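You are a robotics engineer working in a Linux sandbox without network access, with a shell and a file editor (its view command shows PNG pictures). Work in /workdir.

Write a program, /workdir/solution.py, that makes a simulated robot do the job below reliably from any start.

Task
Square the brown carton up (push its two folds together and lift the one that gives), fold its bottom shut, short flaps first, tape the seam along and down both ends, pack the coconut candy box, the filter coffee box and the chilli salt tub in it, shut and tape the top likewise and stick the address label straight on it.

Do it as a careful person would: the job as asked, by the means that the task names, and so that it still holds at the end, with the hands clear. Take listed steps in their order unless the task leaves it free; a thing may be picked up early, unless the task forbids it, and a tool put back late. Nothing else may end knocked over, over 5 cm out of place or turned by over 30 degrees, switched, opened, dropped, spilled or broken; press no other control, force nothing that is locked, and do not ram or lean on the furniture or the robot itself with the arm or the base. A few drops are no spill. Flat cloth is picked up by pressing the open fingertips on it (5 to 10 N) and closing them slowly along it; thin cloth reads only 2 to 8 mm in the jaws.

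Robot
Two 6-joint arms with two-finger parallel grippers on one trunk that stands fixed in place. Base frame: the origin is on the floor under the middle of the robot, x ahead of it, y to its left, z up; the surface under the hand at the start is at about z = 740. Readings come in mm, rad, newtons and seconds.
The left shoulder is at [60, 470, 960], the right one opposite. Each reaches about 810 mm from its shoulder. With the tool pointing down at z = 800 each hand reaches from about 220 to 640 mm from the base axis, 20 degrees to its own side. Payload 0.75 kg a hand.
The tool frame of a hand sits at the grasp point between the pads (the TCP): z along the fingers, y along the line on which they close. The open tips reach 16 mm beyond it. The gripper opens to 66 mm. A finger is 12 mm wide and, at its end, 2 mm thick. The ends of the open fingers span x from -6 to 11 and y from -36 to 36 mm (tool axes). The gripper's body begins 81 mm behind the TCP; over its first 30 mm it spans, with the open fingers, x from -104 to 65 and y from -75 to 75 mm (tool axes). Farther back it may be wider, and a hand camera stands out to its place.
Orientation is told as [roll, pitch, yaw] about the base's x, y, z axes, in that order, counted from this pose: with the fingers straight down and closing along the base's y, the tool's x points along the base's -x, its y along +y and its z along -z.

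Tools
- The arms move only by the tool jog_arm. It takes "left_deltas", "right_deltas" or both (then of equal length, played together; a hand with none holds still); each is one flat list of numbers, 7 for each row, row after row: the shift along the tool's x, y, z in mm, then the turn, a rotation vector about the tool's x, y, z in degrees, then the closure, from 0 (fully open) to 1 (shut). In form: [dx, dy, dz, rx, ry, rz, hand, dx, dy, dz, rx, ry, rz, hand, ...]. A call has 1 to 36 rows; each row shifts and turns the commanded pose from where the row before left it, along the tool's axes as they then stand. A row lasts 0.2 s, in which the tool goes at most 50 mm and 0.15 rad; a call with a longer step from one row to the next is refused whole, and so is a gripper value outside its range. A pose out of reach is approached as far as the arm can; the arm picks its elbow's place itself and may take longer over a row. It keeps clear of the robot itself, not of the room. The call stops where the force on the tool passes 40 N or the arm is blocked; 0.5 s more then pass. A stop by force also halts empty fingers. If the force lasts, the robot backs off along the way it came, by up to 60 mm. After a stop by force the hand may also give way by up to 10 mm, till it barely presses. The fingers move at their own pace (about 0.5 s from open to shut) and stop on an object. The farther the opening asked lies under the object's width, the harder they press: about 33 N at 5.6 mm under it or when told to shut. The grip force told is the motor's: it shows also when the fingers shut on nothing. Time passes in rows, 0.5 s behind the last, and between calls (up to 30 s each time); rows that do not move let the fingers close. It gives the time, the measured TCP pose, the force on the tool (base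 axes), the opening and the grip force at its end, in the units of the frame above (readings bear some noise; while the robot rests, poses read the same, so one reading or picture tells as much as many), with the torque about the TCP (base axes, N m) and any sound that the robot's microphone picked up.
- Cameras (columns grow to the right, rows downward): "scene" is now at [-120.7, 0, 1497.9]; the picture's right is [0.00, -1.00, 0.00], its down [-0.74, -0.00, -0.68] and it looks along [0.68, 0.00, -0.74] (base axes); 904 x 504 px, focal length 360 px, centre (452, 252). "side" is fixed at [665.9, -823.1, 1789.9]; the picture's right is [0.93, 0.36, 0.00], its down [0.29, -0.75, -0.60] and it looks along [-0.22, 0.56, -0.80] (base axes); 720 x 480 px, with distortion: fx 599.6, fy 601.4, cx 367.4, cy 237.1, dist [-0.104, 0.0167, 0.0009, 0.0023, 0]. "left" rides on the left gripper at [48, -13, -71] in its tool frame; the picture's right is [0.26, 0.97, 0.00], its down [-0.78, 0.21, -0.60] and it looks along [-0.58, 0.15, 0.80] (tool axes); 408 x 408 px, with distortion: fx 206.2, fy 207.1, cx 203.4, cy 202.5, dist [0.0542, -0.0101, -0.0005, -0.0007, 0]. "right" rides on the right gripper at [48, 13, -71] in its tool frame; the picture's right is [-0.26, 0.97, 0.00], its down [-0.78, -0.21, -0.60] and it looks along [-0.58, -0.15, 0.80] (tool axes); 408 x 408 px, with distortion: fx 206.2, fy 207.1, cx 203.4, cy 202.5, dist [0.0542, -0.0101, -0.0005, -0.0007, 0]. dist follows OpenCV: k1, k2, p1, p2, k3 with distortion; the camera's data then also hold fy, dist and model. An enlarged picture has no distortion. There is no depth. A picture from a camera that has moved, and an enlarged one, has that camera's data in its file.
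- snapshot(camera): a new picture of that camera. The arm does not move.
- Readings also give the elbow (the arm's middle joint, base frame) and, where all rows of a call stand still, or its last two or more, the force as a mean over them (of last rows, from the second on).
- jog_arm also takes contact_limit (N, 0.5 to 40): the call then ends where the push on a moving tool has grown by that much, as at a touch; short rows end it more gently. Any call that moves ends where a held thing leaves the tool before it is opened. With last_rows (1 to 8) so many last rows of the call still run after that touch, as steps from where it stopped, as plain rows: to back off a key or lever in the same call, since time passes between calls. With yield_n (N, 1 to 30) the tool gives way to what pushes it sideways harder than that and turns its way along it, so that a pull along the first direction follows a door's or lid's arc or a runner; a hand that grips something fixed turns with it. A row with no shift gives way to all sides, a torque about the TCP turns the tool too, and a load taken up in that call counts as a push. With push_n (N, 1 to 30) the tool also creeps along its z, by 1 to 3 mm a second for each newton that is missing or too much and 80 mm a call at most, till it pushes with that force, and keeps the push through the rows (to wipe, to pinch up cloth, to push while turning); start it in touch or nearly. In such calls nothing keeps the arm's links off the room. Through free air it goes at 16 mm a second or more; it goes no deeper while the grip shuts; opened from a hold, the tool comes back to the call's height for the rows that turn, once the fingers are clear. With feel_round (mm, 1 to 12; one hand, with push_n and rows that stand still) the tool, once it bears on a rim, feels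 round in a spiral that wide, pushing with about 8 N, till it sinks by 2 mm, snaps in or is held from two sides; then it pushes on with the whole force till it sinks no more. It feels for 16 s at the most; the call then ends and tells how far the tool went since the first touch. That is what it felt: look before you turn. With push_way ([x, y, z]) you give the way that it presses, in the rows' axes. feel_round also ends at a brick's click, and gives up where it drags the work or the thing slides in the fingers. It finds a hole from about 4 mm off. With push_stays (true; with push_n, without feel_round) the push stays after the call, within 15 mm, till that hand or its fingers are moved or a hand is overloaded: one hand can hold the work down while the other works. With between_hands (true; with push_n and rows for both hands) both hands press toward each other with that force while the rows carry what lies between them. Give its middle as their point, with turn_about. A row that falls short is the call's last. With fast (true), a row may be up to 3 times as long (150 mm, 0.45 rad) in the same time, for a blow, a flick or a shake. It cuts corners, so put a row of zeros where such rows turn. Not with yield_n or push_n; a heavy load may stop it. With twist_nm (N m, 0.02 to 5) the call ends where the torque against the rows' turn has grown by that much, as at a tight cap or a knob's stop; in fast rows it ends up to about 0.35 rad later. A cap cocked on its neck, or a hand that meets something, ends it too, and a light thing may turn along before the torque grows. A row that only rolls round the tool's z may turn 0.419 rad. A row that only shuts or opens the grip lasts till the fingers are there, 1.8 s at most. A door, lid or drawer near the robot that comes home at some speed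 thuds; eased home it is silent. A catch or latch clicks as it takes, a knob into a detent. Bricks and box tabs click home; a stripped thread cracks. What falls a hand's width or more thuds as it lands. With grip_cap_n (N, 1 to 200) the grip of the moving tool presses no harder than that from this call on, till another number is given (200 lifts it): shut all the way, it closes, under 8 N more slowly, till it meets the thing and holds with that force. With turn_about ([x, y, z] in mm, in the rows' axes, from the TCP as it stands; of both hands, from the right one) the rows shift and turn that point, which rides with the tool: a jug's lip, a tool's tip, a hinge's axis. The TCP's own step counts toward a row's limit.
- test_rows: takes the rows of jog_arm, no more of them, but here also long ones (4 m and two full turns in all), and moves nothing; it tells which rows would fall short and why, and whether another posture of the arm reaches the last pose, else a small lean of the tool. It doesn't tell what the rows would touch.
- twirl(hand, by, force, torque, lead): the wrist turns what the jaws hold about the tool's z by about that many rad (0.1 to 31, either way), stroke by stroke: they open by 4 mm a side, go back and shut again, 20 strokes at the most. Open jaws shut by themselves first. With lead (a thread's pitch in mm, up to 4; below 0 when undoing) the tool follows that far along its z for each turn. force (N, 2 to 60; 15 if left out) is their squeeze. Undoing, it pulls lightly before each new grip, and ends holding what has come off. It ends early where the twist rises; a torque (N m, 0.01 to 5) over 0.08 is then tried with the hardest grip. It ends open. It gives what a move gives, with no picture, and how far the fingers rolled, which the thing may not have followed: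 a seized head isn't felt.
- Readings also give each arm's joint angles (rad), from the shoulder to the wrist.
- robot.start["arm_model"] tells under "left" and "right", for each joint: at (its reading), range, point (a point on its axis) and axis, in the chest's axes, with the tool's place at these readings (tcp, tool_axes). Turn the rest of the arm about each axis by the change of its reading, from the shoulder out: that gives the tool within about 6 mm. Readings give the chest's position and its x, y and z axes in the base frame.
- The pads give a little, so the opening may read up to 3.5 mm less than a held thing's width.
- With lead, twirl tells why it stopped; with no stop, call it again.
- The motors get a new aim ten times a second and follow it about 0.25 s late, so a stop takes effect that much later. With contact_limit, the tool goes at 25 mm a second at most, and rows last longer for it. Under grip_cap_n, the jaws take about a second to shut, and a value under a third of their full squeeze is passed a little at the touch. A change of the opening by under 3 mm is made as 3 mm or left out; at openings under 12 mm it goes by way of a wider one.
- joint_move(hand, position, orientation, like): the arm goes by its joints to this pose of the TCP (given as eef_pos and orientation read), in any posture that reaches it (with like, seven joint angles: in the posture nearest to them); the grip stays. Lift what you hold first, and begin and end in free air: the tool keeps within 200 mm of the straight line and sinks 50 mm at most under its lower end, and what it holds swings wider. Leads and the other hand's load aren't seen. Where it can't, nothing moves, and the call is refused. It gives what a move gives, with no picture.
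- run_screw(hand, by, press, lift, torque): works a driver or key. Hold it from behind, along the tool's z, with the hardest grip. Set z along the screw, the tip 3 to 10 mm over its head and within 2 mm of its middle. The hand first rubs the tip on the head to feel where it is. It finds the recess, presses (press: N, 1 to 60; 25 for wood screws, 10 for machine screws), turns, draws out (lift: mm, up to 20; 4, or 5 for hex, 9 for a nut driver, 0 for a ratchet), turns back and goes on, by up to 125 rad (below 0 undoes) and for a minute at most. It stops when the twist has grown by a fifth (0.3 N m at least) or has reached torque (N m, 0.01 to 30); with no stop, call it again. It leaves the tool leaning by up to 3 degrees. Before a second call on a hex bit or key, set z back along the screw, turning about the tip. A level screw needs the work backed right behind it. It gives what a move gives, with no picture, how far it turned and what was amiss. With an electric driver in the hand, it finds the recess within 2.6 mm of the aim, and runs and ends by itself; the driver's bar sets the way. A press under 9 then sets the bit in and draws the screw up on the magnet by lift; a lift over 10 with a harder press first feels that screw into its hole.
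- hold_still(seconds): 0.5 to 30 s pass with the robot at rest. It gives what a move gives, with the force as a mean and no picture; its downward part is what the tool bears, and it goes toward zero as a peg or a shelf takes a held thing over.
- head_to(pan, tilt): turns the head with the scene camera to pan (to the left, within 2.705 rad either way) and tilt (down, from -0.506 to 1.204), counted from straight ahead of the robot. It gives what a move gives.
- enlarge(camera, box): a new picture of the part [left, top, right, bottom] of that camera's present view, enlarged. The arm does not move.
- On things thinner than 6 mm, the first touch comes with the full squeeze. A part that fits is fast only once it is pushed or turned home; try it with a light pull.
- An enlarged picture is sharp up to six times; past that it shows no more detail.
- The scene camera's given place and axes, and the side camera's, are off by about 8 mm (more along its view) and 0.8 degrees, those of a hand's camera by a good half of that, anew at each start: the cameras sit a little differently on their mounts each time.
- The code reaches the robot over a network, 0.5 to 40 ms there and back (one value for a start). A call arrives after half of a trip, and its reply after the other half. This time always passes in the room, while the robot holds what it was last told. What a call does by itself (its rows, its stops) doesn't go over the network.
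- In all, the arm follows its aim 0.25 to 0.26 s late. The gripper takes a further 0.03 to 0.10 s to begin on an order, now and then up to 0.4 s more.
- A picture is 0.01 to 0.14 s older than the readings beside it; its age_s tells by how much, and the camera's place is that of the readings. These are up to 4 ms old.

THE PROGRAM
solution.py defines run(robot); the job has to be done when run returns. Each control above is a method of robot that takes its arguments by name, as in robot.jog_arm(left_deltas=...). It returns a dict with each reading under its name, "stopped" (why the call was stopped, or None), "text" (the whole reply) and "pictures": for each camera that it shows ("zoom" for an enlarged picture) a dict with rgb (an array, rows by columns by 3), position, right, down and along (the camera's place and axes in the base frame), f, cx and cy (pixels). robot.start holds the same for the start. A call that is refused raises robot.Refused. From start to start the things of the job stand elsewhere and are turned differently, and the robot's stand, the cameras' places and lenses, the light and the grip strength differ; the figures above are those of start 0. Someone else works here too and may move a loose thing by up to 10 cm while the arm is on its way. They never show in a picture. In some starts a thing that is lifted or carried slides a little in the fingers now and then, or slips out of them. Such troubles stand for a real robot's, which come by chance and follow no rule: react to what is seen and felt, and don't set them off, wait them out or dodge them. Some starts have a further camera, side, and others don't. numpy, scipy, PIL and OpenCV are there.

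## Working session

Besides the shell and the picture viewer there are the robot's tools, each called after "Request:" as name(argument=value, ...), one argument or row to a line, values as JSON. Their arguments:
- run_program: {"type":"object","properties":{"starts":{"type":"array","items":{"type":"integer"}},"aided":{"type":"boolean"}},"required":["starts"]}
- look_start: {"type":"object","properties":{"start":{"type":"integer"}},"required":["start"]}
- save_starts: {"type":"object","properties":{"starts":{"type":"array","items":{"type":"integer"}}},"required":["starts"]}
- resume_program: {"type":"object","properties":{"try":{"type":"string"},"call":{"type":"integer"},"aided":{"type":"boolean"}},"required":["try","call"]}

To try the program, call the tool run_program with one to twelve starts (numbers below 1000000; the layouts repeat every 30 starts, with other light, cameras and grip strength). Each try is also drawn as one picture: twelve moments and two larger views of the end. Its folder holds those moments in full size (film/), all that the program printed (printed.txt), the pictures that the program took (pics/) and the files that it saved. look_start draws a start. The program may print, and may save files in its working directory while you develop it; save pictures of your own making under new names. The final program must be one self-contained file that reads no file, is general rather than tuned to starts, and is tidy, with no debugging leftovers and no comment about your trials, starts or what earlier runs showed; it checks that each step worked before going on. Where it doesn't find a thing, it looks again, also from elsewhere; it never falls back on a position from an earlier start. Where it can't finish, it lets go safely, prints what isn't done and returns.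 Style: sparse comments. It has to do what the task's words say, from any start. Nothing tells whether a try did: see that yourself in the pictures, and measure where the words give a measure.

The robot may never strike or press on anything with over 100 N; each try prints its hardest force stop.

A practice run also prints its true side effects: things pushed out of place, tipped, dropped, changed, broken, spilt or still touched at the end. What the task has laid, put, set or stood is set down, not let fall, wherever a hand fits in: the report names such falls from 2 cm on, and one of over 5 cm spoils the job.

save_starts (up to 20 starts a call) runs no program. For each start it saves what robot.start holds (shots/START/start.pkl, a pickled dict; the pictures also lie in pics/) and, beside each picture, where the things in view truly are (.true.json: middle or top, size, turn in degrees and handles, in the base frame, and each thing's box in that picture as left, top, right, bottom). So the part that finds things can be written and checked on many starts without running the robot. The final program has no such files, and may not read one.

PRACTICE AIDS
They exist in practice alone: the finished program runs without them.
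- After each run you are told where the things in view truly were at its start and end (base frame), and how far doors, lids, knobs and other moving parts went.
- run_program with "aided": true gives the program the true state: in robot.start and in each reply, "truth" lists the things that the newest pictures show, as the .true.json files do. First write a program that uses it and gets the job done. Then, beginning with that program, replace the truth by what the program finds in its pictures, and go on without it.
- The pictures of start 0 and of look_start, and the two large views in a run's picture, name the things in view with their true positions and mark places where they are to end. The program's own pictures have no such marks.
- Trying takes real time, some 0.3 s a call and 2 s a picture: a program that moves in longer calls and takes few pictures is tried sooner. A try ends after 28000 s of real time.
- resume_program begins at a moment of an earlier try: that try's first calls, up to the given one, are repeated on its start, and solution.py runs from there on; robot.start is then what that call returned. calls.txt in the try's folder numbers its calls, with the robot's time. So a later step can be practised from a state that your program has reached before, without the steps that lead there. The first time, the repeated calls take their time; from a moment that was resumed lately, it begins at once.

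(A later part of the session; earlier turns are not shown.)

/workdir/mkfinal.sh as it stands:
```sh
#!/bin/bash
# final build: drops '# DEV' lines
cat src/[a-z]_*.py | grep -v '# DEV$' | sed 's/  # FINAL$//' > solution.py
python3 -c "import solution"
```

Request:
run_program(
  starts=[199,3,4,5,11,26],
  aided=true,
)

```text
start 199: the program ran to its end; ended at 580 s after 482 calls; force stops 0; side effects: none; picture: runs/111_start199/film.png
truly, at the start (base frame, mm): brown carton middle [357.0, -113.0, 742.0], turned -100.0 degrees; coconut candy box middle [553.0, 45.0, 757.0], turned -179.0 degrees; brown carton inside top [313.0, -106.0, 823.0], turned -100.0 degrees; filter coffee box middle [340.0, 293.0, 760.0], turned -140.0 degrees; chilli salt tub middle [398.0, 83.0, 763.0], turned -168.0 degrees; address label middle [559.0, 162.0, 815.0], turned -78.0 degrees; label feeder middle [585.0, 167.0, 777.0], turned -78.0 degrees; brown carton left wall middle [362.0, -83.0, 748.0], turned to 2.0 degrees (shut 90.0, open 0.0); brown carton left bottom flap middle [276.0, -69.0, 748.0], turned to 0.0 degrees (shut 90.0, open 0.0); brown carton front bottom flap middle [267.0, -98.0, 742.0], turned to 0.0 degrees (shut 90.0, open 0.0); brown carton back wall middle [330.0, -271.0, 751.0], turned to 178.0 degrees (shut 90.0, open 0.0); brown carton left top flap middle [448.0, -98.0, 748.0], turned to 0.0 degrees (shut 90.0, open 0.0); brown carton back bottom flap middle [240.0, -255.0, 751.0], turned to 0.0 degrees (shut 90.0, open 0.0); brown carton front top flap middle [447.0, -128.0, 742.0], turned to 0.0 degrees (shut 90.0, open 0.0); brown carton right wall middle [325.0, -301.0, 745.0], turned to 2.0 degrees (shut 90.0,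 open 0.0); brown carton back top flap middle [420.0, -286.0, 751.0], turned to 0.0 degrees (shut 90.0, open 0.0)
truly, at the end (base frame, mm): brown carton middle [450.0, -221.0, 792.0], turned -92.0 degrees; coconut candy box middle [385.0, -156.0, 764.0], turned 177.0 degrees; brown carton inside top [368.0, -218.0, 748.0], turned -92.0 degrees; filter coffee box middle [401.0, -234.0, 766.0], turned -180.0 degrees; chilli salt tub middle [315.0, -221.0, 767.0], turned -15.0 degrees; address label middle [559.0, 162.0, 815.0], turned -78.0 degrees; brown carton right top flap middle [364.0, -330.0, 880.0], turned to -0.0 degrees (shut 90.0, open 0.0); brown carton back top flap middle [287.0, -216.0, 884.0], turned to 0.8 degrees (shut 90.0, open 0.0); brown carton right wall middle [364.0, -330.0, 792.0], turned to 89.6 degrees (shut 90.0, open 0.0); brown carton front top flap middle [449.0, -221.0, 884.0], turned to 0.4 degrees (shut 90.0, open 0.0); brown carton back wall middle [286.0, -215.0, 792.0], turned to 90.4 degrees (shut 90.0, open 0.0); red tape gun middle [428.0, -512.0, 769.0], turned 13.0 degrees
truly, parts that move: brown carton left wall turns from 90 (shut) to 0 (open) degrees: 2 at the start, 2 to 135 on the way, 89.6 at the end; brown carton left bottom flap turns from 90 (shut) to 0 (open) degrees: 0 at the start, 0 to 104.2 on the way, 89.9 at the end; brown carton front bottom flap turns from 90 (shut) to 0 (open) degrees: 0 at the start, 0 to 90.3 on the way, 90.2 at the end; brown carton back wall turns from 90 (shut) to 0 (open) degrees: 178 at the start, 45 to 178 on the way, 90.4 at the end; brown carton left top flap turns from 90 (shut) to 0 (open) degrees: 0 at the start, -5.8 to 0 on the way, -1.4 at the end; brown carton back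 bottom flap turns from 90 (shut) to 0 (open) degrees: 0 at the start, 0 to 90.3 on the way, 90.2 at the end; brown carton front top flap turns from 90 (shut) to 0 (open) degrees: 0 at the start, -1 to 1.4 on the way, 0.4 at the end; brown carton right wall turns from 90 (shut) to 0 (open) degrees: 2 at the start, 2 to 135 on the way, 89.6 at the end

start 3: the program ran to its end; ended at 634 s after 533 calls; force stops 0; side effects: none; picture: runs/111_start3/film.png
truly, at the start (base frame, mm): brown carton middle [445.0, -114.0, 742.0], turned -63.0 degrees; coconut candy box middle [481.0, 100.0, 757.0], turned 166.0 degrees; brown carton inside top [405.0, -134.0, 823.0], turned -63.0 degrees; filter coffee box middle [428.0, 319.0, 760.0], turned -73.0 degrees; chilli salt tub middle [354.0, 140.0, 763.0], turned -51.0 degrees; address label middle [552.0, 235.0, 815.0], turned -103.0 degrees; brown carton left bottom flap middle [354.0, -126.0, 748.0], turned to 0.0 degrees (shut 90.0, open 0.0); brown carton front bottom flap middle [364.0, -155.0, 742.0], turned to 0.0 degrees (shut 90.0, open 0.0); brown carton left wall middle [432.0, -87.0, 748.0], turned to 2.0 degrees (shut 90.0, open 0.0); brown carton back bottom flap middle [436.0, -298.0, 751.0], turned to 0.0 degrees (shut 90.0, open 0.0); brown carton left top flap middle [510.0, -48.0, 748.0], turned to 0.0 degrees (shut 90.0, open 0.0); label feeder middle [577.0, 229.0, 777.0], turned -103.0 degrees; brown carton front top flap middle [527.0, -73.0, 742.0], turned to 0.0 degrees (shut 90.0, open 0.0); brown carton back wall middle [517.0, -257.0, 751.0], turned to 178.0 degrees (shut 90.0, open 0.0); brown carton right bottom flap middle [453.0, -323.0, 745.0], turned to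 -0.0 degrees (shut 90.0, open 0.0); brown carton right wall middle [531.0, -284.0, 745.0], turned to 2.0 degrees (shut 90.0, open 0.0)
truly, at the end (base frame, mm): brown carton middle [439.0, -222.0, 792.0], turned -88.0 degrees; coconut candy box middle [372.0, -161.0, 764.0], turned -180.0 degrees; brown carton inside top [358.0, -225.0, 748.0], turned -88.0 degrees; filter coffee box middle [392.0, -236.0, 766.0], turned -176.0 degrees; chilli salt tub middle [305.0, -227.0, 768.0], turned 70.0 degrees; address label middle [552.0, 235.0, 815.0], turned -103.0 degrees; brown carton right top flap middle [361.0, -333.0, 880.0], turned to -0.0 degrees (shut 90.0, open 0.0); brown carton back top flap middle [276.0, -221.0, 884.0], turned to 0.3 degrees (shut 90.0, open 0.0); brown carton front top flap middle [439.0, -222.0, 884.0], turned to 0.2 degrees (shut 90.0, open 0.0); brown carton right wall middle [361.0, -333.0, 792.0], turned to 92.0 degrees (shut 90.0, open 0.0); brown carton back wall middle [276.0, -221.0, 792.0], turned to 88.0 degrees (shut 90.0, open 0.0); brown carton left top flap middle [354.0, -109.0, 880.0], turned to -1.3 degrees (shut 90.0, open 0.0); brown carton right bottom flap middle [361.0, -293.0, 746.0], turned to 89.9 degrees (shut 90.0, open 0.0)
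truly, parts that move: brown carton left bottom flap turns from 90 (shut) to 0 (open) degrees: 0 at the start, 0 to 105.7 on the way, 89.9 at the end; brown carton front bottom flap turns from 90 (shut) to 0 (open) degrees: 0 at the start, 0 to 90.3 on the way, 90.2 at the end; brown carton left wall turns from 90 (shut) to 0 (open) degrees: 2 at the start, 2 to 135 on the way, 92 at the end; brown carton back bottom flap turns from 90 (shut) to 0 (open) degrees: 0 at the start, 0 to 90.7 on the way, 90.2 at the end; brown carton left top flap turns from 90 (shut) to 0 (open) degrees: 0 at the start, -6 to 0 on the way, -1.3 at the end; brown carton front top flap turns from 90 (shut) to 0 (open) degrees: 0 at the start, -2.8 to 1.1 on the way, 0.2 at the end; brown carton back wall turns from 90 (shut) to 0 (open) degrees: 178 at the start, 45 to 178 on the way, 88 at the end; brown carton right bottom flap turns from 90 (shut) to 0 (open) degrees: -0 at the start, -0 to 155.7 on the way, 89.9 at the end
Trouble packing the goods: the filter coffee box has slipped out of the fingers.

start 4: the program ran to its end; ended at 608 s after 513 calls; force stops 0; side effects: none; picture: runs/111_start4/film.png
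truly, at the start (base frame, mm): brown carton middle [392.0, -100.0, 742.0], turned -73.0 degrees; coconut candy box middle [481.0, 194.0, 757.0], turned 91.0 degrees; brown carton inside top [349.0, -113.0, 823.0], turned -73.0 degrees; filter coffee box middle [352.0, 166.0, 760.0], turned -31.0 degrees; chilli salt tub middle [423.0, 313.0, 763.0], turned -132.0 degrees; address label middle [592.0, 202.0, 815.0], turned -71.0 degrees; brown carton left wall middle [383.0, -71.0, 748.0], turned to 2.0 degrees (shut 90.0, open 0.0); brown carton left bottom flap middle [299.0, -97.0, 748.0], turned to 0.0 degrees (shut 90.0, open 0.0); brown carton front bottom flap middle [305.0, -127.0, 742.0], turned to 0.0 degrees (shut 90.0, open 0.0); brown carton left top flap middle [467.0, -46.0, 748.0], turned to 0.0 degrees (shut 90.0, open 0.0); brown carton front top flap middle [479.0, -73.0, 742.0], turned to 0.0 degrees (shut 90.0, open 0.0); brown carton back wall middle [439.0, -253.0, 751.0], turned to 178.0 degrees (shut 90.0, open 0.0); brown carton back bottom flap middle [351.0, -280.0, 751.0], turned to 0.0 degrees (shut 90.0, open 0.0); label feeder middle [617.0, 211.0, 777.0], turned -71.0 degrees; brown carton back top flap middle [526.0, -226.0, 751.0], turned to 0.0 degrees (shut 90.0, open 0.0)
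truly, at the end (base frame, mm): brown carton middle [448.0, -221.0, 792.0], turned -89.0 degrees; coconut candy box middle [380.0, -156.0, 764.0], turned 2.0 degrees; brown carton inside top [366.0, -223.0, 748.0], turned -89.0 degrees; filter coffee box middle [400.0, -230.0, 766.0], turned 3.0 degrees; chilli salt tub middle [313.0, -223.0, 767.0], turned 48.0 degrees; address label middle [592.0, 202.0, 815.0], turned -71.0 degrees; brown carton right top flap middle [369.0, -332.0, 880.0], turned to -0.0 degrees (shut 90.0, open 0.0); brown carton back top flap middle [284.0, -219.0, 884.0], turned to 0.1 degrees (shut 90.0, open 0.0); brown carton front top flap middle [447.0, -221.0, 884.0], turned to 0.9 degrees (shut 90.0, open 0.0); brown carton right wall middle [368.0, -332.0, 792.0], turned to 91.7 degrees (shut 90.0, open 0.0); brown carton back wall middle [284.0, -219.0, 792.0], turned to 88.3 degrees (shut 90.0, open 0.0); brown carton left top flap middle [364.0, -107.0, 880.0], turned to -1.3 degrees (shut 90.0, open 0.0)
truly, parts that move: brown carton left wall turns from 90 (shut) to 0 (open) degrees: 2 at the start, 2 to 135 on the way, 91.7 at the end; brown carton left bottom flap turns from 90 (shut) to 0 (open) degrees: 0 at the start, 0 to 106.1 on the way, 89.9 at the end; brown carton front bottom flap turns from 90 (shut) to 0 (open) degrees: 0 at the start, -1.3 to 90.3 on the way, 90.2 at the end; brown carton left top flap turns from 90 (shut) to 0 (open) degrees: 0 at the start, -7.4 to 0 on the way, -1.3 at the end; brown carton front top flap turns from 90 (shut) to 0 (open) degrees: 0 at the start, -0.7 to 1.8 on the way, 0.9 at the end; brown carton back wall turns from 90 (shut) to 0 (open) degrees: 178 at the start, 45 to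 178 on the way, 88.3 at the end; brown carton back bottom flap turns from 90 (shut) to 0 (open) degrees: 0 at the start, -1 to 90.7 on the way, 90.2 at the end; brown carton back top flap turns from 90 (shut) to 0 (open) degrees: 0 at the start, -0.9 to 1.1 on the way, 0.1 at the end

start 5: the program ran to its end; ended at 611 s after 531 calls; force stops 0; side effects: none; picture: runs/111_start5/film.png
truly, at the start (base frame, mm): brown carton middle [465.0, -88.0, 742.0], turned -93.0 degrees; coconut candy box middle [389.0, 104.0, 757.0], turned 87.0 degrees; brown carton inside top [421.0, -85.0, 823.0], turned -93.0 degrees; filter coffee box middle [293.0, 67.0, 760.0], turned 53.0 degrees; chilli salt tub middle [404.0, 270.0, 763.0], turned -19.0 degrees; address label middle [520.0, 193.0, 815.0], turned -67.0 degrees; label feeder middle [544.0, 204.0, 777.0], turned -67.0 degrees; brown carton front bottom flap middle [374.0, -82.0, 742.0], turned to 0.0 degrees (shut 90.0, open 0.0); brown carton left bottom flap middle [380.0, -53.0, 748.0], turned to 0.0 degrees (shut 90.0, open 0.0); brown carton back bottom flap middle [365.0, -242.0, 751.0], turned to 0.0 degrees (shut 90.0, open 0.0); brown carton right bottom flap middle [368.0, -272.0, 745.0], turned to -0.0 degrees (shut 90.0, open 0.0); brown carton left wall middle [467.0, -57.0, 748.0], turned to 2.0 degrees (shut 90.0, open 0.0); brown carton back wall middle [457.0, -247.0, 751.0], turned to 178.0 degrees (shut 90.0, open 0.0); brown carton right wall middle [455.0, -277.0, 745.0], turned to 2.0 degrees (shut 90.0, open 0.0); brown carton left top flap middle [554.0, -62.0, 748.0], turned to 0.0 degrees (shut 90.0, open 0.0); brown carton front top flap middle [557.0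, -93.0, 742.0], turned to 0.0 degrees (shut 90.0, open 0.0)
truly, at the end (base frame, mm): brown carton middle [449.0, -222.0, 792.0], turned -91.0 degrees; coconut candy box middle [390.0, -160.0, 764.0], turned -2.0 degrees; brown carton inside top [367.0, -221.0, 748.0], turned -91.0 degrees; filter coffee box middle [401.0, -236.0, 766.0], turned 2.0 degrees; chilli salt tub middle [316.0, -222.0, 767.0], turned -171.0 degrees; address label middle [520.0, 193.0, 815.0], turned -67.0 degrees; brown carton right top flap middle [365.0, -333.0, 880.0], turned to -0.0 degrees (shut 90.0, open 0.0); brown carton back top flap middle [285.0, -219.0, 884.0], turned to 0.1 degrees (shut 90.0, open 0.0); brown carton right wall middle [365.0, -333.0, 792.0], turned to 90.0 degrees (shut 90.0, open 0.0); brown carton front top flap middle [449.0, -222.0, 884.0], turned to -0.5 degrees (shut 90.0, open 0.0); brown carton back wall middle [285.0, -219.0, 792.0], turned to 90.0 degrees (shut 90.0, open 0.0); brown carton left top flap middle [369.0, -108.0, 880.0], turned to -1.4 degrees (shut 90.0, open 0.0)
truly, parts that move: brown carton front bottom flap turns from 90 (shut) to 0 (open) degrees: 0 at the start, 0 to 90.3 on the way, 90.2 at the end; brown carton left bottom flap turns from 90 (shut) to 0 (open) degrees: 0 at the start, 0 to 106.5 on the way, 90 at the end; brown carton back bottom flap turns from 90 (shut) to 0 (open) degrees: 0 at the start, 0 to 90.6 on the way, 90.2 at the end; brown carton right bottom flap turns from 90 (shut) to 0 (open) degrees: -0 at the start, -0 to 157.3 on the way, 90 at the end; brown carton left wall turns from 90 (shut) to 0 (open) degrees: 2 at the start, 2 to 135 on the way, 90 at the end; brown carton back wall turns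 from 90 (shut) to 0 (open) degrees: 178 at the start, 45 to 178 on the way, 90 at the end; brown carton right wall turns from 90 (shut) to 0 (open) degrees: 2 at the start, 2 to 135 on the way, 90 at the end; brown carton left top flap turns from 90 (shut) to 0 (open) degrees: 0 at the start, -6.8 to 0 on the way, -1.4 at the end
Trouble packing the goods: the filter coffee box has slipped out of the fingers.
Trouble packing the goods: the coconut candy box has slipped out of the fingers.

start 11: the program ran to its end; ended at 692 s after 576 calls; force stops 0; side effects: none; picture: runs/111_start11/film.png
truly, at the start (base frame, mm): brown carton middle [447.0, -99.0, 742.0], turned -83.0 degrees; coconut candy box middle [392.0, 90.0, 757.0], turned -6.0 degrees; brown carton inside top [402.0, -104.0, 823.0], turned -83.0 degrees; filter coffee box middle [498.0, 270.0, 760.0], turned -174.0 degrees; chilli salt tub middle [526.0, 96.0, 763.0], turned -132.0 degrees; address label middle [658.0, 167.0, 815.0], turned -79.0 degrees; brown carton back bottom flap middle [376.0, -269.0, 751.0], turned to 0.0 degrees (shut 90.0, open 0.0); brown carton front bottom flap middle [356.0, -110.0, 742.0], turned to 0.0 degrees (shut 90.0, open 0.0); brown carton back wall middle [467.0, -257.0, 751.0], turned to 178.0 degrees (shut 90.0, open 0.0); brown carton left bottom flap middle [356.0, -80.0, 748.0], turned to 0.0 degrees (shut 90.0, open 0.0); brown carton left wall middle [443.0, -69.0, 748.0], turned to 2.0 degrees (shut 90.0, open 0.0); brown carton back top flap middle [557.0, -246.0, 751.0], turned to 0.0 degrees (shut 90.0, open 0.0); brown carton front top flap middle [537.0, -87.0, 742.0], turned to 0.0 degrees (shut 90.0, open 0.0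); brown carton left top flap middle [530.0, -58.0, 748.0], turned to 0.0 degrees (shut 90.0, open 0.0); leaflet middle [764.0, -168.0, 873.0], turned -91.0 degrees
truly, at the end (base frame, mm): brown carton middle [482.0, -211.0, 792.0], turned -90.0 degrees; coconut candy box middle [419.0, -149.0, 764.0], turned 0.0 degrees; brown carton inside top [400.0, -211.0, 748.0], turned -90.0 degrees; filter coffee box middle [434.0, -225.0, 766.0], turned -177.0 degrees; chilli salt tub middle [349.0, -216.0, 767.0], turned 16.0 degrees; address label middle [658.0, 167.0, 815.0], turned -79.0 degrees; brown carton right top flap middle [400.0, -323.0, 880.0], turned to 0.0 degrees (shut 90.0, open 0.0); brown carton back top flap middle [319.0, -211.0, 884.0], turned to 0.9 degrees (shut 90.0, open 0.0); brown carton right wall middle [400.0, -323.0, 792.0], turned to 89.9 degrees (shut 90.0, open 0.0); brown carton front top flap middle [483.0, -211.0, 884.0], turned to -0.6 degrees (shut 90.0, open 0.0); brown carton back wall middle [318.0, -211.0, 792.0], turned to 90.1 degrees (shut 90.0, open 0.0)
truly, parts that move: brown carton back bottom flap turns from 90 (shut) to 0 (open) degrees: 0 at the start, 0 to 90.5 on the way, 90.2 at the end; brown carton front bottom flap turns from 90 (shut) to 0 (open) degrees: 0 at the start, 0 to 90.3 on the way, 90.2 at the end; brown carton back wall turns from 90 (shut) to 0 (open) degrees: 178 at the start, 45 to 178 on the way, 90.1 at the end; brown carton left bottom flap turns from 90 (shut) to 0 (open) degrees: 0 at the start, 0 to 106.3 on the way, 90 at the end; brown carton left wall turns from 90 (shut) to 0 (open) degrees: 2 at the start, 2 to 135 on the way, 89.9 at the end; brown carton back top flap turns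 from 90 (shut) to 0 (open) degrees: 0 at the start, -1.1 to 2 on the way, 0.9 at the end; brown carton front top flap turns from 90 (shut) to 0 (open) degrees: 0 at the start, -1.2 to 1.1 on the way, -0.6 at the end; brown carton left top flap turns from 90 (shut) to 0 (open) degrees: 0 at the start, -5.5 to 0 on the way, -1.3 at the end
Trouble taping the bottom: the tape gun has slipped out of the fingers.

start 26: the program ran to its end; ended at 615 s after 518 calls; force stops 0; side effects: none; picture: runs/111_start26/film.png
truly, at the start (base frame, mm): coconut candy box middle [573.0, 41.0, 757.0], turned 162.0 degrees; brown carton inside top [405.0, -120.0, 823.0], turned -90.0 degrees; filter coffee box middle [383.0, 49.0, 760.0], turned -111.0 degrees; chilli salt tub middle [466.0, 280.0, 763.0], turned 131.0 degrees; address label middle [555.0, 160.0, 815.0], turned -90.0 degrees; brown carton back bottom flap middle [359.0, -280.0, 751.0], turned to 0.0 degrees (shut 90.0, open 0.0); brown carton front bottom flap middle [359.0, -120.0, 742.0], turned to 0.0 degrees (shut 90.0, open 0.0); brown carton left bottom flap middle [363.0, -90.0, 748.0], turned to 0.0 degrees (shut 90.0, open 0.0); brown carton back wall middle [450.0, -280.0, 751.0], turned to 178.0 degrees (shut 90.0, open 0.0); brown carton left wall middle [450.0, -90.0, 748.0], turned to 2.0 degrees (shut 90.0, open 0.0); brown carton right bottom flap middle [363.0, -310.0, 745.0], turned to -0.0 degrees (shut 90.0, open 0.0); brown carton right wall middle [450.0, -310.0, 745.0], turned to 2.0 degrees (shut 90.0, open 0.0); brown carton back top flap middle [541.0, -280.0, 751.0], turned to 0.0 degrees (shut 90.0, open 0.0); brown carton front top flap middle [541.0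, -120.0, 742.0], turned to 0.0 degrees (shut 90.0, open 0.0); brown carton left top flap middle [537.0, -90.0, 748.0], turned to 0.0 degrees (shut 90.0, open 0.0); brown carton right top flap middle [538.0, -310.0, 745.0], turned to -0.0 degrees (shut 90.0, open 0.0)
truly, at the end (base frame, mm): brown carton middle [453.0, -219.0, 792.0], turned -91.0 degrees; coconut candy box middle [392.0, -154.0, 764.0], turned -180.0 degrees; brown carton inside top [371.0, -218.0, 748.0], turned -91.0 degrees; filter coffee box middle [405.0, -229.0, 766.0], turned -179.0 degrees; chilli salt tub middle [318.0, -219.0, 767.0], turned -23.0 degrees; address label middle [555.0, 160.0, 815.0], turned -90.0 degrees; brown carton right top flap middle [370.0, -328.0, 880.0], turned to -0.0 degrees (shut 90.0, open 0.0); brown carton back top flap middle [290.0, -214.0, 884.0], turned to 0.4 degrees (shut 90.0, open 0.0); brown carton right wall middle [370.0, -328.0, 792.0], turned to 90.8 degrees (shut 90.0, open 0.0); brown carton front top flap middle [453.0, -219.0, 884.0], turned to 0.9 degrees (shut 90.0, open 0.0); brown carton back wall middle [290.0, -214.0, 792.0], turned to 89.2 degrees (shut 90.0, open 0.0)
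truly, parts that move: brown carton back bottom flap turns from 90 (shut) to 0 (open) degrees: 0 at the start, 0 to 90.5 on the way, 90.2 at the end; brown carton front bottom flap turns from 90 (shut) to 0 (open) degrees: 0 at the start, 0 to 90.3 on the way, 90.2 at the end; brown carton left bottom flap turns from 90 (shut) to 0 (open) degrees: 0 at the start, 0 to 107.1 on the way, 89.9 at the end; brown carton back wall turns from 90 (shut) to 0 (open) degrees: 178 at the start, 45 to 178 on the way, 89.2 at the end; brown carton left wall turns from 90 (shut) to 0 (open) degrees: 2 at the start, 2 to 135 on the way, 90.8 at the end; brown carton right bottom flap turns from 90 (shut) to 0 (open) degrees: -0 at the start, -0 to 157.5 on the way, 90 at the end; brown carton right wall turns from 90 (shut) to 0 (open) degrees: 2 at the start, 2 to 135 on the way, 90.8 at the end; brown carton back top flap turns from 90 (shut) to 0 (open) degrees: 0 at the start, -0.4 to 3.6 on the way, 0.4 at the end
Trouble packing the goods: the chilli salt tub has been moved.
```

```bash
cd /workdir; for s in 199 3 4 5 11 26; do echo == $s; grep -h "^final\|^carried.*tilt 1[0-9] " runs/111_start$s/log.txt | cut -c1-220; done
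```

```text
== 199
carried l [3 -1 -10] F[2 0 2] w17 r [2 1 2] F[-5 -6 4] w49 | good [-13 -2 7] yaw -3 tilt 15 | true [368 -219 792] -2.0 til
final ['red', 'card', 'green'] | good [15 63 -28] yaw -1 tilt 0 | good [34 -15 -26] yaw 2 tilt 5 | good [-53 -5 -25] yaw -13 tilt 0
== 3
carried l [1 -1 -6] F[2 0 1] w62 r [2 1 1] F[-2 -6 6] w50 | good [-12 -2 2] yaw -1 tilt 15 | true [358 -222 792] 2.0 tilt
final ['red', 'card', 'green'] | good [17 60 -28] yaw -2 tilt 0 | good [34 -16 -26] yaw 2 tilt 5 | good [-53 -4 -24] yaw 68 tilt 4
== 4
carried l [2 -2 -7] F[3 0 1] w62 r [0 1 3] F[-5 -7 8] w49 | good [-4 0 5] yaw 1 tilt 15 | true [366 -220 792] 1.0 tilt
final ['red', 'card', 'green'] | good [15 64 -28] yaw 1 tilt 0 | good [34 -11 -26] yaw 2 tilt 5 | good [-53 -2 -25] yaw 47 tilt 0
== 5
carried l [1 -2 -7] F[2 -1 2] w62 r [3 1 4] F[-4 -7 8] w49 | good [-7 -3 2] yaw -3 tilt 15 | true [368 -222 792] -1.0 til
final ['red', 'card', 'green'] | good [22 61 -28] yaw -1 tilt 0 | good [34 -14 -26] yaw 3 tilt 5 | good [-51 -2 -25] yaw 10 tilt 0
== 11
carried l [1 0 -5] F[4 0 1] w62 r [4 2 5] F[-5 -6 9] w49 | good [-8 7 9] yaw 0 tilt 15 | true [401 -213 792] 0.0 tilt
final ['red', 'card', 'green'] | good [18 62 -28] yaw 0 tilt 0 | good [34 -14 -26] yaw 3 tilt 5 | good [-52 -5 -25] yaw 16 tilt 0
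== 26
carried l [1 -1 -6] F[2 -1 2] w62 r [3 2 3] F[-4 -7 6] w50 | good [-5 2 7] yaw -1 tilt 15 | true [372 -217 792] -1.0 til
final ['red', 'card', 'green'] | good [19 62 -28] yaw 1 tilt 0 | good [34 -12 -26] yaw 2 tilt 5 | good [-53 -4 -25] yaw -22 tilt 0
```

```bash
cd /workdir && ./mkfinal.sh && awk 'length>130' solution.py | wc -l; grep -c "DEV" solution.py; wc -l solution.py; diff keep/sol_107.py solution.py; cp solution.py keep/sol_112.py; rm -rf keep/src_112; cp -r src keep/src_112
```

```text
0
0
2160 solution.py
1642c1642
<     """Set the roller on at the first station with just that force, and roll it through the others."""
---
>     """Set the roller on with just that force and roll it through the stations. Gives how far off it met the card."""
1654a1655
>     return miss
1701,1702c1702,1704
<     stroke(job, -Z * 8, (60, ON_TOP, 25, 2), (95, ON_TOP, 25, 2), (-END - 25, ON_TOP, 30, 7))
<     hover(job, (-ON_END - 40, ON_TOP + 5, 45), (-ON_END - 25, LID - 20, 64))
---
>     miss = stroke(job, -Z * 8, (60, ON_TOP, 25, 2), (95, ON_TOP, 25, 2), (-END - 25, ON_TOP, 30, 7))
>     edge = LID + np.clip(miss[2], -10, 15) - 8 * (job.tries % 2)
>     hover(job, (-ON_END - 40, ON_TOP + 5, 45), (-ON_END - 25, edge - 28, 64))
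1704c1706
<     stroke(job, Y * 7, *[(-ON_END - 4, LID - depth, slant) for depth, slant in ((20, 64), (5, 64), (56, 64), (56, 42))])
---
>     stroke(job, Y * 7, *[(-ON_END - 4, edge - depth, slant) for depth, slant in ((28, 64), (6, 64), (56, 64), (56, 42))])
1811c1813
< SLOTS = {CANDY.name: Slot(27, 48, 0, 14, 14), TUB.name: Slot(-49, -10, 180, 0, 0), COFFEE.name: Slot(32, -10, 0, 0, 0)}
---
> SLOTS = {CANDY.name: Slot(27, 60, 0, 14, 14), TUB.name: Slot(-49, -8, 180, 0, 0), COFFEE.name: Slot(32, -8, 0, 0, 0)}
1837c1839
<     stops = (x / 2, y / 3, 185), (x * .7, y / 2, 100), (x * .9, y / 2, 30), (x, y, low + 20), (x, y, low)
---
>     stops = (x / 2, y / 4, 185), (x * .7, y * .4, 100), (x * .9, y * .4, 42), (x, y * .8, low + 42), (x, y, low)
```

Request:
run_program(
  starts=[206,207,208,209,210,211,212,213,214,215,216,217],
)

```text
start 206: the program ran to its end; ended at 860 s after 549 calls; force stops 0; side effects: none; picture: runs/112_start206/film.png
truly, at the start (base frame, mm): brown carton middle [450.0, -120.0, 742.0], turned -90.0 degrees; coconut candy box middle [573.0, 41.0, 757.0], turned 162.0 degrees; brown carton inside top [405.0, -120.0, 823.0], turned -90.0 degrees; filter coffee box middle [383.0, 49.0, 760.0], turned -111.0 degrees; chilli salt tub middle [466.0, 280.0, 763.0], turned 131.0 degrees; address label middle [555.0, 160.0, 815.0], turned -90.0 degrees; brown carton left bottom flap middle [363.0, -90.0, 748.0], turned to 0.0 degrees (shut 90.0, open 0.0); brown carton front bottom flap middle [359.0, -120.0, 742.0], turned to 0.0 degrees (shut 90.0, open 0.0); brown carton left wall middle [450.0, -90.0, 748.0], turned to 2.0 degrees (shut 90.0, open 0.0); brown carton back bottom flap middle [359.0, -280.0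, 751.0], turned to 0.0 degrees (shut 90.0, open 0.0); label feeder middle [581.0, 160.0, 777.0], turned -90.0 degrees; brown carton back wall middle [450.0, -280.0, 751.0], turned to 178.0 degrees (shut 90.0, open 0.0); brown carton right bottom flap middle [363.0, -310.0, 745.0], turned to -0.0 degrees (shut 90.0, open 0.0); brown carton left top flap middle [537.0, -90.0, 748.0], turned to 0.0 degrees (shut 90.0, open 0.0); brown carton right wall middle [450.0, -310.0, 745.0], turned to 2.0 degrees (shut 90.0, open 0.0); brown carton front top flap middle [541.0, -120.0, 742.0], turned to 0.0 degrees (shut 90.0, open 0.0)
truly, at the end (base frame, mm): brown carton middle [443.0, -204.0, 792.0], turned -92.0 degrees; coconut candy box middle [383.0, -141.0, 764.0], turned 179.0 degrees; brown carton inside top [362.0, -202.0, 748.0], turned -92.0 degrees; filter coffee box middle [396.0, -216.0, 766.0], turned 180.0 degrees; chilli salt tub middle [309.0, -205.0, 767.0], turned -48.0 degrees; address label middle [325.0, -203.0, 845.0], turned 179.0 degrees; brown carton right top flap middle [360.0, -273.0, 839.0], turned to 90.1 degrees (shut 90.0, open 0.0); brown carton front top flap middle [403.0, -203.0, 843.0], turned to 90.3 degrees (shut 90.0, open 0.0); brown carton back top flap middle [320.0, -201.0, 843.0], turned to 90.3 degrees (shut 90.0, open 0.0); brown carton right wall middle [359.0, -314.0, 792.0], turned to 90.0 degrees (shut 90.0, open 0.0)
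truly, parts that move: brown carton left bottom flap turns from 90 (shut) to 0 (open) degrees: 0 at the start, 0 to 106.2 on the way, 89.7 at the end; brown carton front bottom flap turns from 90 (shut) to 0 (open) degrees: 0 at the start, 0 to 90.3 on the way, 90 at the end; brown carton left wall turns from 90 (shut) to 0 (open) degrees: 2 at the start, 2 to 135 on the way, 90 at the end; brown carton back bottom flap turns from 90 (shut) to 0 (open) degrees: 0 at the start, 0 to 90.6 on the way, 90 at the end; brown carton back wall turns from 90 (shut) to 0 (open) degrees: 178 at the start, 45 to 178 on the way, 90 at the end; brown carton right bottom flap turns from 90 (shut) to 0 (open) degrees: -0 at the start, -0 to 158.8 on the way, 89.7 at the end; brown carton left top flap turns from 90 (shut) to 0 (open) degrees: 0 at the start, -6.6 to 106.5 on the way, 90 at the end; brown carton right wall turns from 90 (shut) to 0 (open) degrees: 2 at the start, 2 to 135 on the way, 90 at the end
The carton is packed, taped and labelled.

start 207: the program ran to its end; ended at 881 s after 562 calls; force stops 0; side effects: none; picture: runs/112_start207/film.png
truly, at the start (base frame, mm): brown carton middle [351.0, -158.0, 742.0], turned -84.0 degrees; coconut candy box middle [317.0, 57.0, 757.0], turned -12.0 degrees; brown carton inside top [307.0, -163.0, 823.0], turned -84.0 degrees; filter coffee box middle [333.0, 348.0, 760.0], turned -7.0 degrees; chilli salt tub middle [297.0, 253.0, 763.0], turned -5.0 degrees; address label middle [457.0, 79.0, 815.0], turned -91.0 degrees; label feeder middle [483.0, 79.0, 777.0], turned -91.0 degrees; brown carton left bottom flap middle [261.0, -138.0, 748.0], turned to 0.0 degrees (shut 90.0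, open 0.0); brown carton front bottom flap middle [260.0, -168.0, 742.0], turned to 0.0 degrees (shut 90.0, open 0.0); brown carton left wall middle [348.0, -128.0, 748.0], turned to 2.0 degrees (shut 90.0, open 0.0); brown carton left top flap middle [435.0, -119.0, 748.0], turned to 0.0 degrees (shut 90.0, open 0.0); brown carton front top flap middle [442.0, -148.0, 742.0], turned to 0.0 degrees (shut 90.0, open 0.0); brown carton back bottom flap middle [278.0, -327.0, 751.0], turned to 0.0 degrees (shut 90.0, open 0.0); brown carton back wall middle [368.0, -317.0, 751.0], turned to 178.0 degrees (shut 90.0, open 0.0); brown carton back top flap middle [459.0, -307.0, 751.0], turned to 0.0 degrees (shut 90.0, open 0.0)
truly, at the end (base frame, mm): brown carton middle [436.0, -202.0, 792.0], turned -92.0 degrees; coconut candy box middle [369.0, -142.0, 764.0], turned -4.0 degrees; brown carton inside top [355.0, -200.0, 748.0], turned -92.0 degrees; filter coffee box middle [384.0, -210.0, 765.0], turned -3.0 degrees; chilli salt tub middle [304.0, -204.0, 768.0], turned -157.0 degrees; address label middle [315.0, -197.0, 845.0], turned 178.0 degrees; brown carton right top flap middle [353.0, -270.0, 837.0], turned to 93.7 degrees (shut 90.0, open 0.0); brown carton front top flap middle [396.0, -201.0, 843.0], turned to 90.3 degrees (shut 90.0, open 0.0); brown carton back top flap middle [314.0, -197.0, 843.0], turned to 90.3 degrees (shut 90.0, open 0.0); brown carton right wall middle [351.0, -311.0, 792.0], turned to 90.5 degrees (shut 90.0, open 0.0)
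truly, parts that move: brown carton left bottom flap turns from 90 (shut) to 0 (open) degrees: 0 at the start, 0 to 107.5 on the way, 89.7 at the end; brown carton front bottom flap turns from 90 (shut) to 0 (open) degrees: 0 at the start, 0 to 90.3 on the way, 90 at the end; brown carton left wall turns from 90 (shut) to 0 (open) degrees: 2 at the start, 2 to 135 on the way, 90.5 at the end; brown carton left top flap turns from 90 (shut) to 0 (open) degrees: 0 at the start, -0.2 to 106.5 on the way, 90 at the end; brown carton front top flap turns from 90 (shut) to 0 (open) degrees: 0 at the start, -1.1 to 90.6 on the way, 90.3 at the end; brown carton back bottom flap turns from 90 (shut) to 0 (open) degrees: 0 at the start, 0 to 90.4 on the way, 90 at the end; brown carton back wall turns from 90 (shut) to 0 (open) degrees: 178 at the start, 45 to 178 on the way, 89.5 at the end; brown carton back top flap turns from 90 (shut) to 0 (open) degrees: 0 at the start, -0.4 to 90.3 on the way, 90.3 at the end
The carton is packed, taped and labelled.

start 208: the program ran to its end; ended at 877 s after 572 calls; force stops 0; side effects: none; picture: runs/112_start208/film.png
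truly, at the start (base frame, mm): brown carton middle [366.0, -124.0, 742.0], turned -75.0 degrees; coconut candy box middle [431.0, 154.0, 757.0], turned 10.0 degrees; brown carton inside top [323.0, -135.0, 823.0], turned -75.0 degrees; filter coffee box middle [427.0, 369.0, 760.0], turned -156.0 degrees; chilli salt tub middle [576.0, 68.0, 763.0], turned 114.0 degrees; address label middle [542.0, 268.0, 815.0], turned -91.0 degrees; brown carton left wall middle [358.0, -95.0, 748.0], turned to 2.0 degrees (shut 90.0, open 0.0); brown carton left bottom flap middle [274.0, -117.0, 748.0], turned to 0.0 degrees (shut 90.0, open 0.0); brown carton front bottom flap middle [277.0, -147.0, 742.0], turned to 0.0 degrees (shut 90.0, open 0.0); brown carton left top flap middle [443.0, -73.0, 748.0], turned to 0.0 degrees (shut 90.0, open 0.0); brown carton front top flap middle [454.0, -101.0, 742.0], turned to 0.0 degrees (shut 90.0, open 0.0); label feeder middle [568.0, 267.0, 777.0], turned -91.0 degrees; brown carton back wall middle [406.0, -279.0, 751.0], turned to 178.0 degrees (shut 90.0, open 0.0); brown carton back bottom flap middle [318.0, -302.0, 751.0], turned to 0.0 degrees (shut 90.0, open 0.0); brown carton back top flap middle [494.0, -256.0, 751.0], turned to 0.0 degrees (shut 90.0, open 0.0); brown carton right wall middle [414.0, -308.0, 745.0], turned to 2.0 degrees (shut 90.0, open 0.0)
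truly, at the end (base frame, mm): brown carton middle [446.0, -203.0, 792.0], turned -90.0 degrees; coconut candy box middle [381.0, -145.0, 764.0], turned 1.0 degrees; brown carton inside top [365.0, -204.0, 748.0], turned -90.0 degrees; filter coffee box middle [399.0, -208.0, 765.0], turned -180.0 degrees; chilli salt tub middle [314.0, -212.0, 768.0], turned -66.0 degrees; address label middle [324.0, -203.0, 845.0], turned -179.0 degrees; brown carton right top flap middle [365.0, -275.0, 838.0], turned to 91.3 degrees (shut 90.0, open 0.0); brown carton front top flap middle [406.0, -204.0, 843.0], turned to 90.1 degrees (shut 90.0, open 0.0); brown carton back top flap middle [323.0, -203.0, 843.0], turned to 90.3 degrees (shut 90.0, open 0.0); brown carton right wall middle [365.0, -315.0, 792.0], turned to 90.1 degrees (shut 90.0, open 0.0); brown carton left top flap middle [364.0, -132.0, 839.0], turned to 90.0 degrees (shut 90.0, open 0.0)
truly, parts that move: brown carton left wall turns from 90 (shut) to 0 (open) degrees: 2 at the start, 2 to 135 on the way, 90.1 at the end; brown carton left bottom flap turns from 90 (shut) to 0 (open) degrees: 0 at the start, 0 to 108 on the way, 89.7 at the end; brown carton front bottom flap turns from 90 (shut) to 0 (open) degrees: 0 at the start, 0 to 90.3 on the way, 90 at the end; brown carton left top flap turns from 90 (shut) to 0 (open) degrees: 0 at the start, -0.5 to 106.5 on the way, 90 at the end; brown carton front top flap turns from 90 (shut) to 0 (open) degrees: 0 at the start, -1.4 to 90.4 on the way, 90.1 at the end; brown carton back wall turns from 90 (shut) to 0 (open) degrees: 178 at the start, 45 to 178 on the way, 89.9 at the end; brown carton back bottom flap turns from 90 (shut) to 0 (open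) degrees: 0 at the start, 0 to 90.6 on the way, 90 at the end; brown carton back top flap turns from 90 (shut) to 0 (open) degrees: 0 at the start, -0.2 to 90.4 on the way, 90.3 at the end
Trouble packing the goods: the coconut candy box has been moved.
The carton is packed, taped and labelled.

start 209: the program ran to its end; ended at 852 s after 561 calls; force stops 0; side effects: none; picture: runs/112_start209/film.png
truly, at the start (base frame, mm): brown carton middle [387.0, -74.0, 742.0], turned -76.0 degrees; coconut candy box middle [374.0, 114.0, 757.0], turned 177.0 degrees; brown carton inside top [344.0, -85.0, 823.0], turned -76.0 degrees; filter coffee box middle [495.0, 301.0, 760.0], turned -157.0 degrees; chilli salt tub middle [333.0, 241.0, 763.0], turned -171.0 degrees; address label middle [539.0, 176.0, 815.0], turned -87.0 degrees; brown carton left wall middle [380.0, -45.0, 748.0], turned to 2.0 degrees (shut 90.0, open 0.0); brown carton left bottom flap middle [295.0, -66.0, 748.0], turned to 0.0 degrees (shut 90.0, open 0.0); brown carton front bottom flap middle [298.0, -96.0, 742.0], turned to 0.0 degrees (shut 90.0, open 0.0); brown carton left top flap middle [465.0, -24.0, 748.0], turned to 0.0 degrees (shut 90.0, open 0.0); brown carton front top flap middle [476.0, -52.0, 742.0], turned to 0.0 degrees (shut 90.0, open 0.0); brown carton back wall middle [425.0, -230.0, 751.0], turned to 178.0 degrees (shut 90.0, open 0.0); brown carton back bottom flap middle [337.0, -252.0, 751.0], turned to 0.0 degrees (shut 90.0, open 0.0); label feeder middle [565.0, 177.0, 777.0], turned -87.0 degrees; brown carton right wall middle [433.0, -259.0, 745.0], turned to 2.0 degrees (shut 90.0, open 0.0); brown carton right bottom flap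 middle [348.0, -280.0, 745.0], turned to -0.0 degrees (shut 90.0, open 0.0)
truly, at the end (base frame, mm): brown carton middle [447.0, -208.0, 792.0], turned -90.0 degrees; coconut candy box middle [382.0, -147.0, 764.0], turned -179.0 degrees; brown carton inside top [365.0, -208.0, 748.0], turned -90.0 degrees; filter coffee box middle [400.0, -211.0, 765.0], turned 180.0 degrees; chilli salt tub middle [317.0, -208.0, 767.0], turned 39.0 degrees; address label middle [327.0, -203.0, 845.0], turned 180.0 degrees; brown carton right top flap middle [367.0, -276.0, 839.0], turned to 90.8 degrees (shut 90.0, open 0.0); brown carton front top flap middle [406.0, -208.0, 843.0], turned to 90.3 degrees (shut 90.0, open 0.0); brown carton back top flap middle [324.0, -202.0, 843.0], turned to 90.3 degrees (shut 90.0, open 0.0); brown carton right wall middle [365.0, -317.0, 792.0], turned to 92.0 degrees (shut 90.0, open 0.0)
truly, parts that move: brown carton left wall turns from 90 (shut) to 0 (open) degrees: 2 at the start, 2 to 135 on the way, 92 at the end; brown carton left bottom flap turns from 90 (shut) to 0 (open) degrees: 0 at the start, 0 to 105.5 on the way, 89.7 at the end; brown carton front bottom flap turns from 90 (shut) to 0 (open) degrees: 0 at the start, 0 to 90.3 on the way, 90 at the end; brown carton left top flap turns from 90 (shut) to 0 (open) degrees: 0 at the start, -0.6 to 105.3 on the way, 90 at the end; brown carton front top flap turns from 90 (shut) to 0 (open) degrees: 0 at the start, -1.5 to 90.3 on the way, 90.3 at the end; brown carton back wall turns from 90 (shut) to 0 (open) degrees: 178 at the start, 45 to 178 on the way, 88 at the end; brown carton back bottom flap turns from 90 (shut) to 0 (open) degrees: 0 at the start, 0 to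 90.7 on the way, 90 at the end; brown carton right wall turns from 90 (shut) to 0 (open) degrees: 2 at the start, 2 to 135 on the way, 92 at the end
The carton is packed, taped and labelled.

start 210: the program ran to its end; ended at 925 s after 598 calls; force stops 0; side effects: none; picture: runs/112_start210/film.png
truly, at the start (base frame, mm): brown carton middle [382.0, -109.0, 742.0], turned -57.0 degrees; coconut candy box middle [323.0, 93.0, 757.0], turned 1.0 degrees; brown carton inside top [345.0, -133.0, 823.0], turned -57.0 degrees; filter coffee box middle [441.0, 300.0, 760.0], turned -16.0 degrees; chilli salt tub middle [332.0, 209.0, 763.0], turned -111.0 degrees; address label middle [472.0, 144.0, 815.0], turned -115.0 degrees; brown carton left wall middle [366.0, -84.0, 748.0], turned to 2.0 degrees (shut 90.0, open 0.0); brown carton left bottom flap middle [292.0, -131.0, 748.0], turned to 0.0 degrees (shut 90.0, open 0.0); brown carton front bottom flap middle [305.0, -158.0, 742.0], turned to 0.0 degrees (shut 90.0, open 0.0); brown carton left top flap middle [440.0, -37.0, 748.0], turned to 0.0 degrees (shut 90.0, open 0.0); brown carton front top flap middle [459.0, -60.0, 742.0], turned to 0.0 degrees (shut 90.0, open 0.0); label feeder middle [496.0, 133.0, 777.0], turned -115.0 degrees; brown carton back wall middle [468.0, -244.0, 751.0], turned to 178.0 degrees (shut 90.0, open 0.0); brown carton back bottom flap middle [391.0, -293.0, 751.0], turned to 0.0 degrees (shut 90.0, open 0.0); brown carton back top flap middle [545.0, -195.0, 751.0], turned to 0.0 degrees (shut 90.0, open 0.0); leaflet middle [728.0, -156.0, 873.0], turned -84.0 degrees
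truly, at the end (base frame, mm): brown carton middle [447.0, -207.0, 792.0], turned -88.0 degrees; coconut candy box middle [379.0, -149.0, 764.0], turned 1.0 degrees; brown carton inside top [365.0, -210.0, 748.0], turned -88.0 degrees; filter coffee box middle [400.0, -212.0, 763.0], turned 1.0 degrees; chilli salt tub middle [318.0, -214.0, 768.0], turned 98.0 degrees; address label middle [323.0, -206.0, 845.0], turned -179.0 degrees; brown carton right top flap middle [368.0, -279.0, 839.0], turned to 90.9 degrees (shut 90.0, open 0.0); brown carton front top flap middle [406.0, -208.0, 843.0], turned to 90.2 degrees (shut 90.0, open 0.0); brown carton back top flap middle [324.0, -208.0, 843.0], turned to 90.3 degrees (shut 90.0, open 0.0); brown carton right wall middle [368.0, -320.0, 792.0], turned to 90.9 degrees (shut 90.0, open 0.0); brown carton left top flap middle [362.0, -137.0, 839.0], turned to 90.0 degrees (shut 90.0, open 0.0); red tape gun middle [424.0, -500.0, 769.0], turned 33.0 degrees
truly, parts that move: brown carton left wall turns from 90 (shut) to 0 (open) degrees: 2 at the start, 2 to 135 on the way, 90.9 at the end; brown carton left bottom flap turns from 90 (shut) to 0 (open) degrees: 0 at the start, 0 to 105.9 on the way, 89.7 at the end; brown carton front bottom flap turns from 90 (shut) to 0 (open) degrees: 0 at the start, 0 to 90.4 on the way, 90 at the end; brown carton left top flap turns from 90 (shut) to 0 (open) degrees: 0 at the start, -0.5 to 105.7 on the way, 90 at the end; brown carton front top flap turns from 90 (shut) to 0 (open) degrees: 0 at the start, -0.3 to 90.4 on the way, 90.2 at the end; brown carton back wall turns from 90 (shut) to 0 (open) degrees: 178 at the start, 45 to 178 on the way, 89.1 at the end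; brown carton back bottom flap turns from 90 (shut) to 0 (open) degrees: 0 at the start, 0 to 90.6 on the way, 90 at the end; brown carton back top flap turns from 90 (shut) to 0 (open) degrees: 0 at the start, -0.9 to 90.4 on the way, 90.3 at the end
Trouble taping the top: the tape gun has slipped out of the fingers.
The carton is packed, taped and labelled.

start 211: the program ran to its end; ended at 855 s after 569 calls; force stops 0; side effects: none; picture: runs/112_start211/film.png
truly, at the start (base frame, mm): brown carton middle [400.0, -120.0, 742.0], turned -90.0 degrees; coconut candy box middle [414.0, 44.0, 757.0], turned -22.0 degrees; brown carton inside top [355.0, -120.0, 823.0], turned -90.0 degrees; filter coffee box middle [310.0, 145.0, 760.0], turned 0.0 degrees; chilli salt tub middle [352.0, 266.0, 763.0], turned 110.0 degrees; address label middle [505.0, 160.0, 815.0], turned -90.0 degrees; brown carton left bottom flap middle [313.0, -90.0, 748.0], turned to 0.0 degrees (shut 90.0, open 0.0); brown carton front bottom flap middle [309.0, -120.0, 742.0], turned to 0.0 degrees (shut 90.0, open 0.0); brown carton left wall middle [400.0, -90.0, 748.0], turned to 2.0 degrees (shut 90.0, open 0.0); label feeder middle [531.0, 160.0, 777.0], turned -90.0 degrees; brown carton back bottom flap middle [309.0, -280.0, 751.0], turned to 0.0 degrees (shut 90.0, open 0.0); brown carton back wall middle [400.0, -280.0, 751.0], turned to 178.0 degrees (shut 90.0, open 0.0); brown carton left top flap middle [487.0, -90.0, 748.0], turned to 0.0 degrees (shut 90.0, open 0.0); brown carton right bottom flap middle [313.0, -310.0, 745.0], turned to -0.0 degrees (shut 90.0, open 0.0); brown carton front top flap middle [491.0, -120.0, 742.0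], turned to 0.0 degrees (shut 90.0, open 0.0); brown carton right wall middle [400.0, -310.0, 745.0], turned to 2.0 degrees (shut 90.0, open 0.0)
truly, at the end (base frame, mm): brown carton middle [451.0, -210.0, 792.0], turned -90.0 degrees; coconut candy box middle [386.0, -151.0, 764.0], turned -1.0 degrees; brown carton inside top [369.0, -210.0, 748.0], turned -90.0 degrees; filter coffee box middle [404.0, -216.0, 765.0], turned 0.0 degrees; chilli salt tub middle [319.0, -212.0, 767.0], turned -43.0 degrees; address label middle [330.0, -209.0, 845.0], turned 180.0 degrees; brown carton right top flap middle [369.0, -280.0, 838.0], turned to 91.7 degrees (shut 90.0, open 0.0); brown carton front top flap middle [410.0, -210.0, 843.0], turned to 90.2 degrees (shut 90.0, open 0.0); brown carton back top flap middle [328.0, -208.0, 843.0], turned to 90.3 degrees (shut 90.0, open 0.0); brown carton right wall middle [368.0, -321.0, 792.0], turned to 90.6 degrees (shut 90.0, open 0.0)
truly, parts that move: brown carton left bottom flap turns from 90 (shut) to 0 (open) degrees: 0 at the start, 0 to 106.6 on the way, 89.7 at the end; brown carton front bottom flap turns from 90 (shut) to 0 (open) degrees: 0 at the start, 0 to 90.3 on the way, 90 at the end; brown carton left wall turns from 90 (shut) to 0 (open) degrees: 2 at the start, 2 to 135 on the way, 90.5 at the end; brown carton back bottom flap turns from 90 (shut) to 0 (open) degrees: 0 at the start, 0 to 90.7 on the way, 90 at the end; brown carton back wall turns from 90 (shut) to 0 (open) degrees: 178 at the start, 45 to 178 on the way, 89.4 at the end; brown carton left top flap turns from 90 (shut) to 0 (open) degrees: 0 at the start, -0.7 to 106.4 on the way, 90 at the end; brown carton right bottom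 flap turns from 90 (shut) to 0 (open) degrees: -0 at the start, -0 to 158.5 on the way, 89.7 at the end; brown carton front top flap turns from 90 (shut) to 0 (open) degrees: 0 at the start, -2 to 90.4 on the way, 90.2 at the end
The carton is packed, taped and labelled.

start 212: the program ran to its end; ended at 869 s after 567 calls; force stops 0; side effects: none; picture: runs/112_start212/film.png
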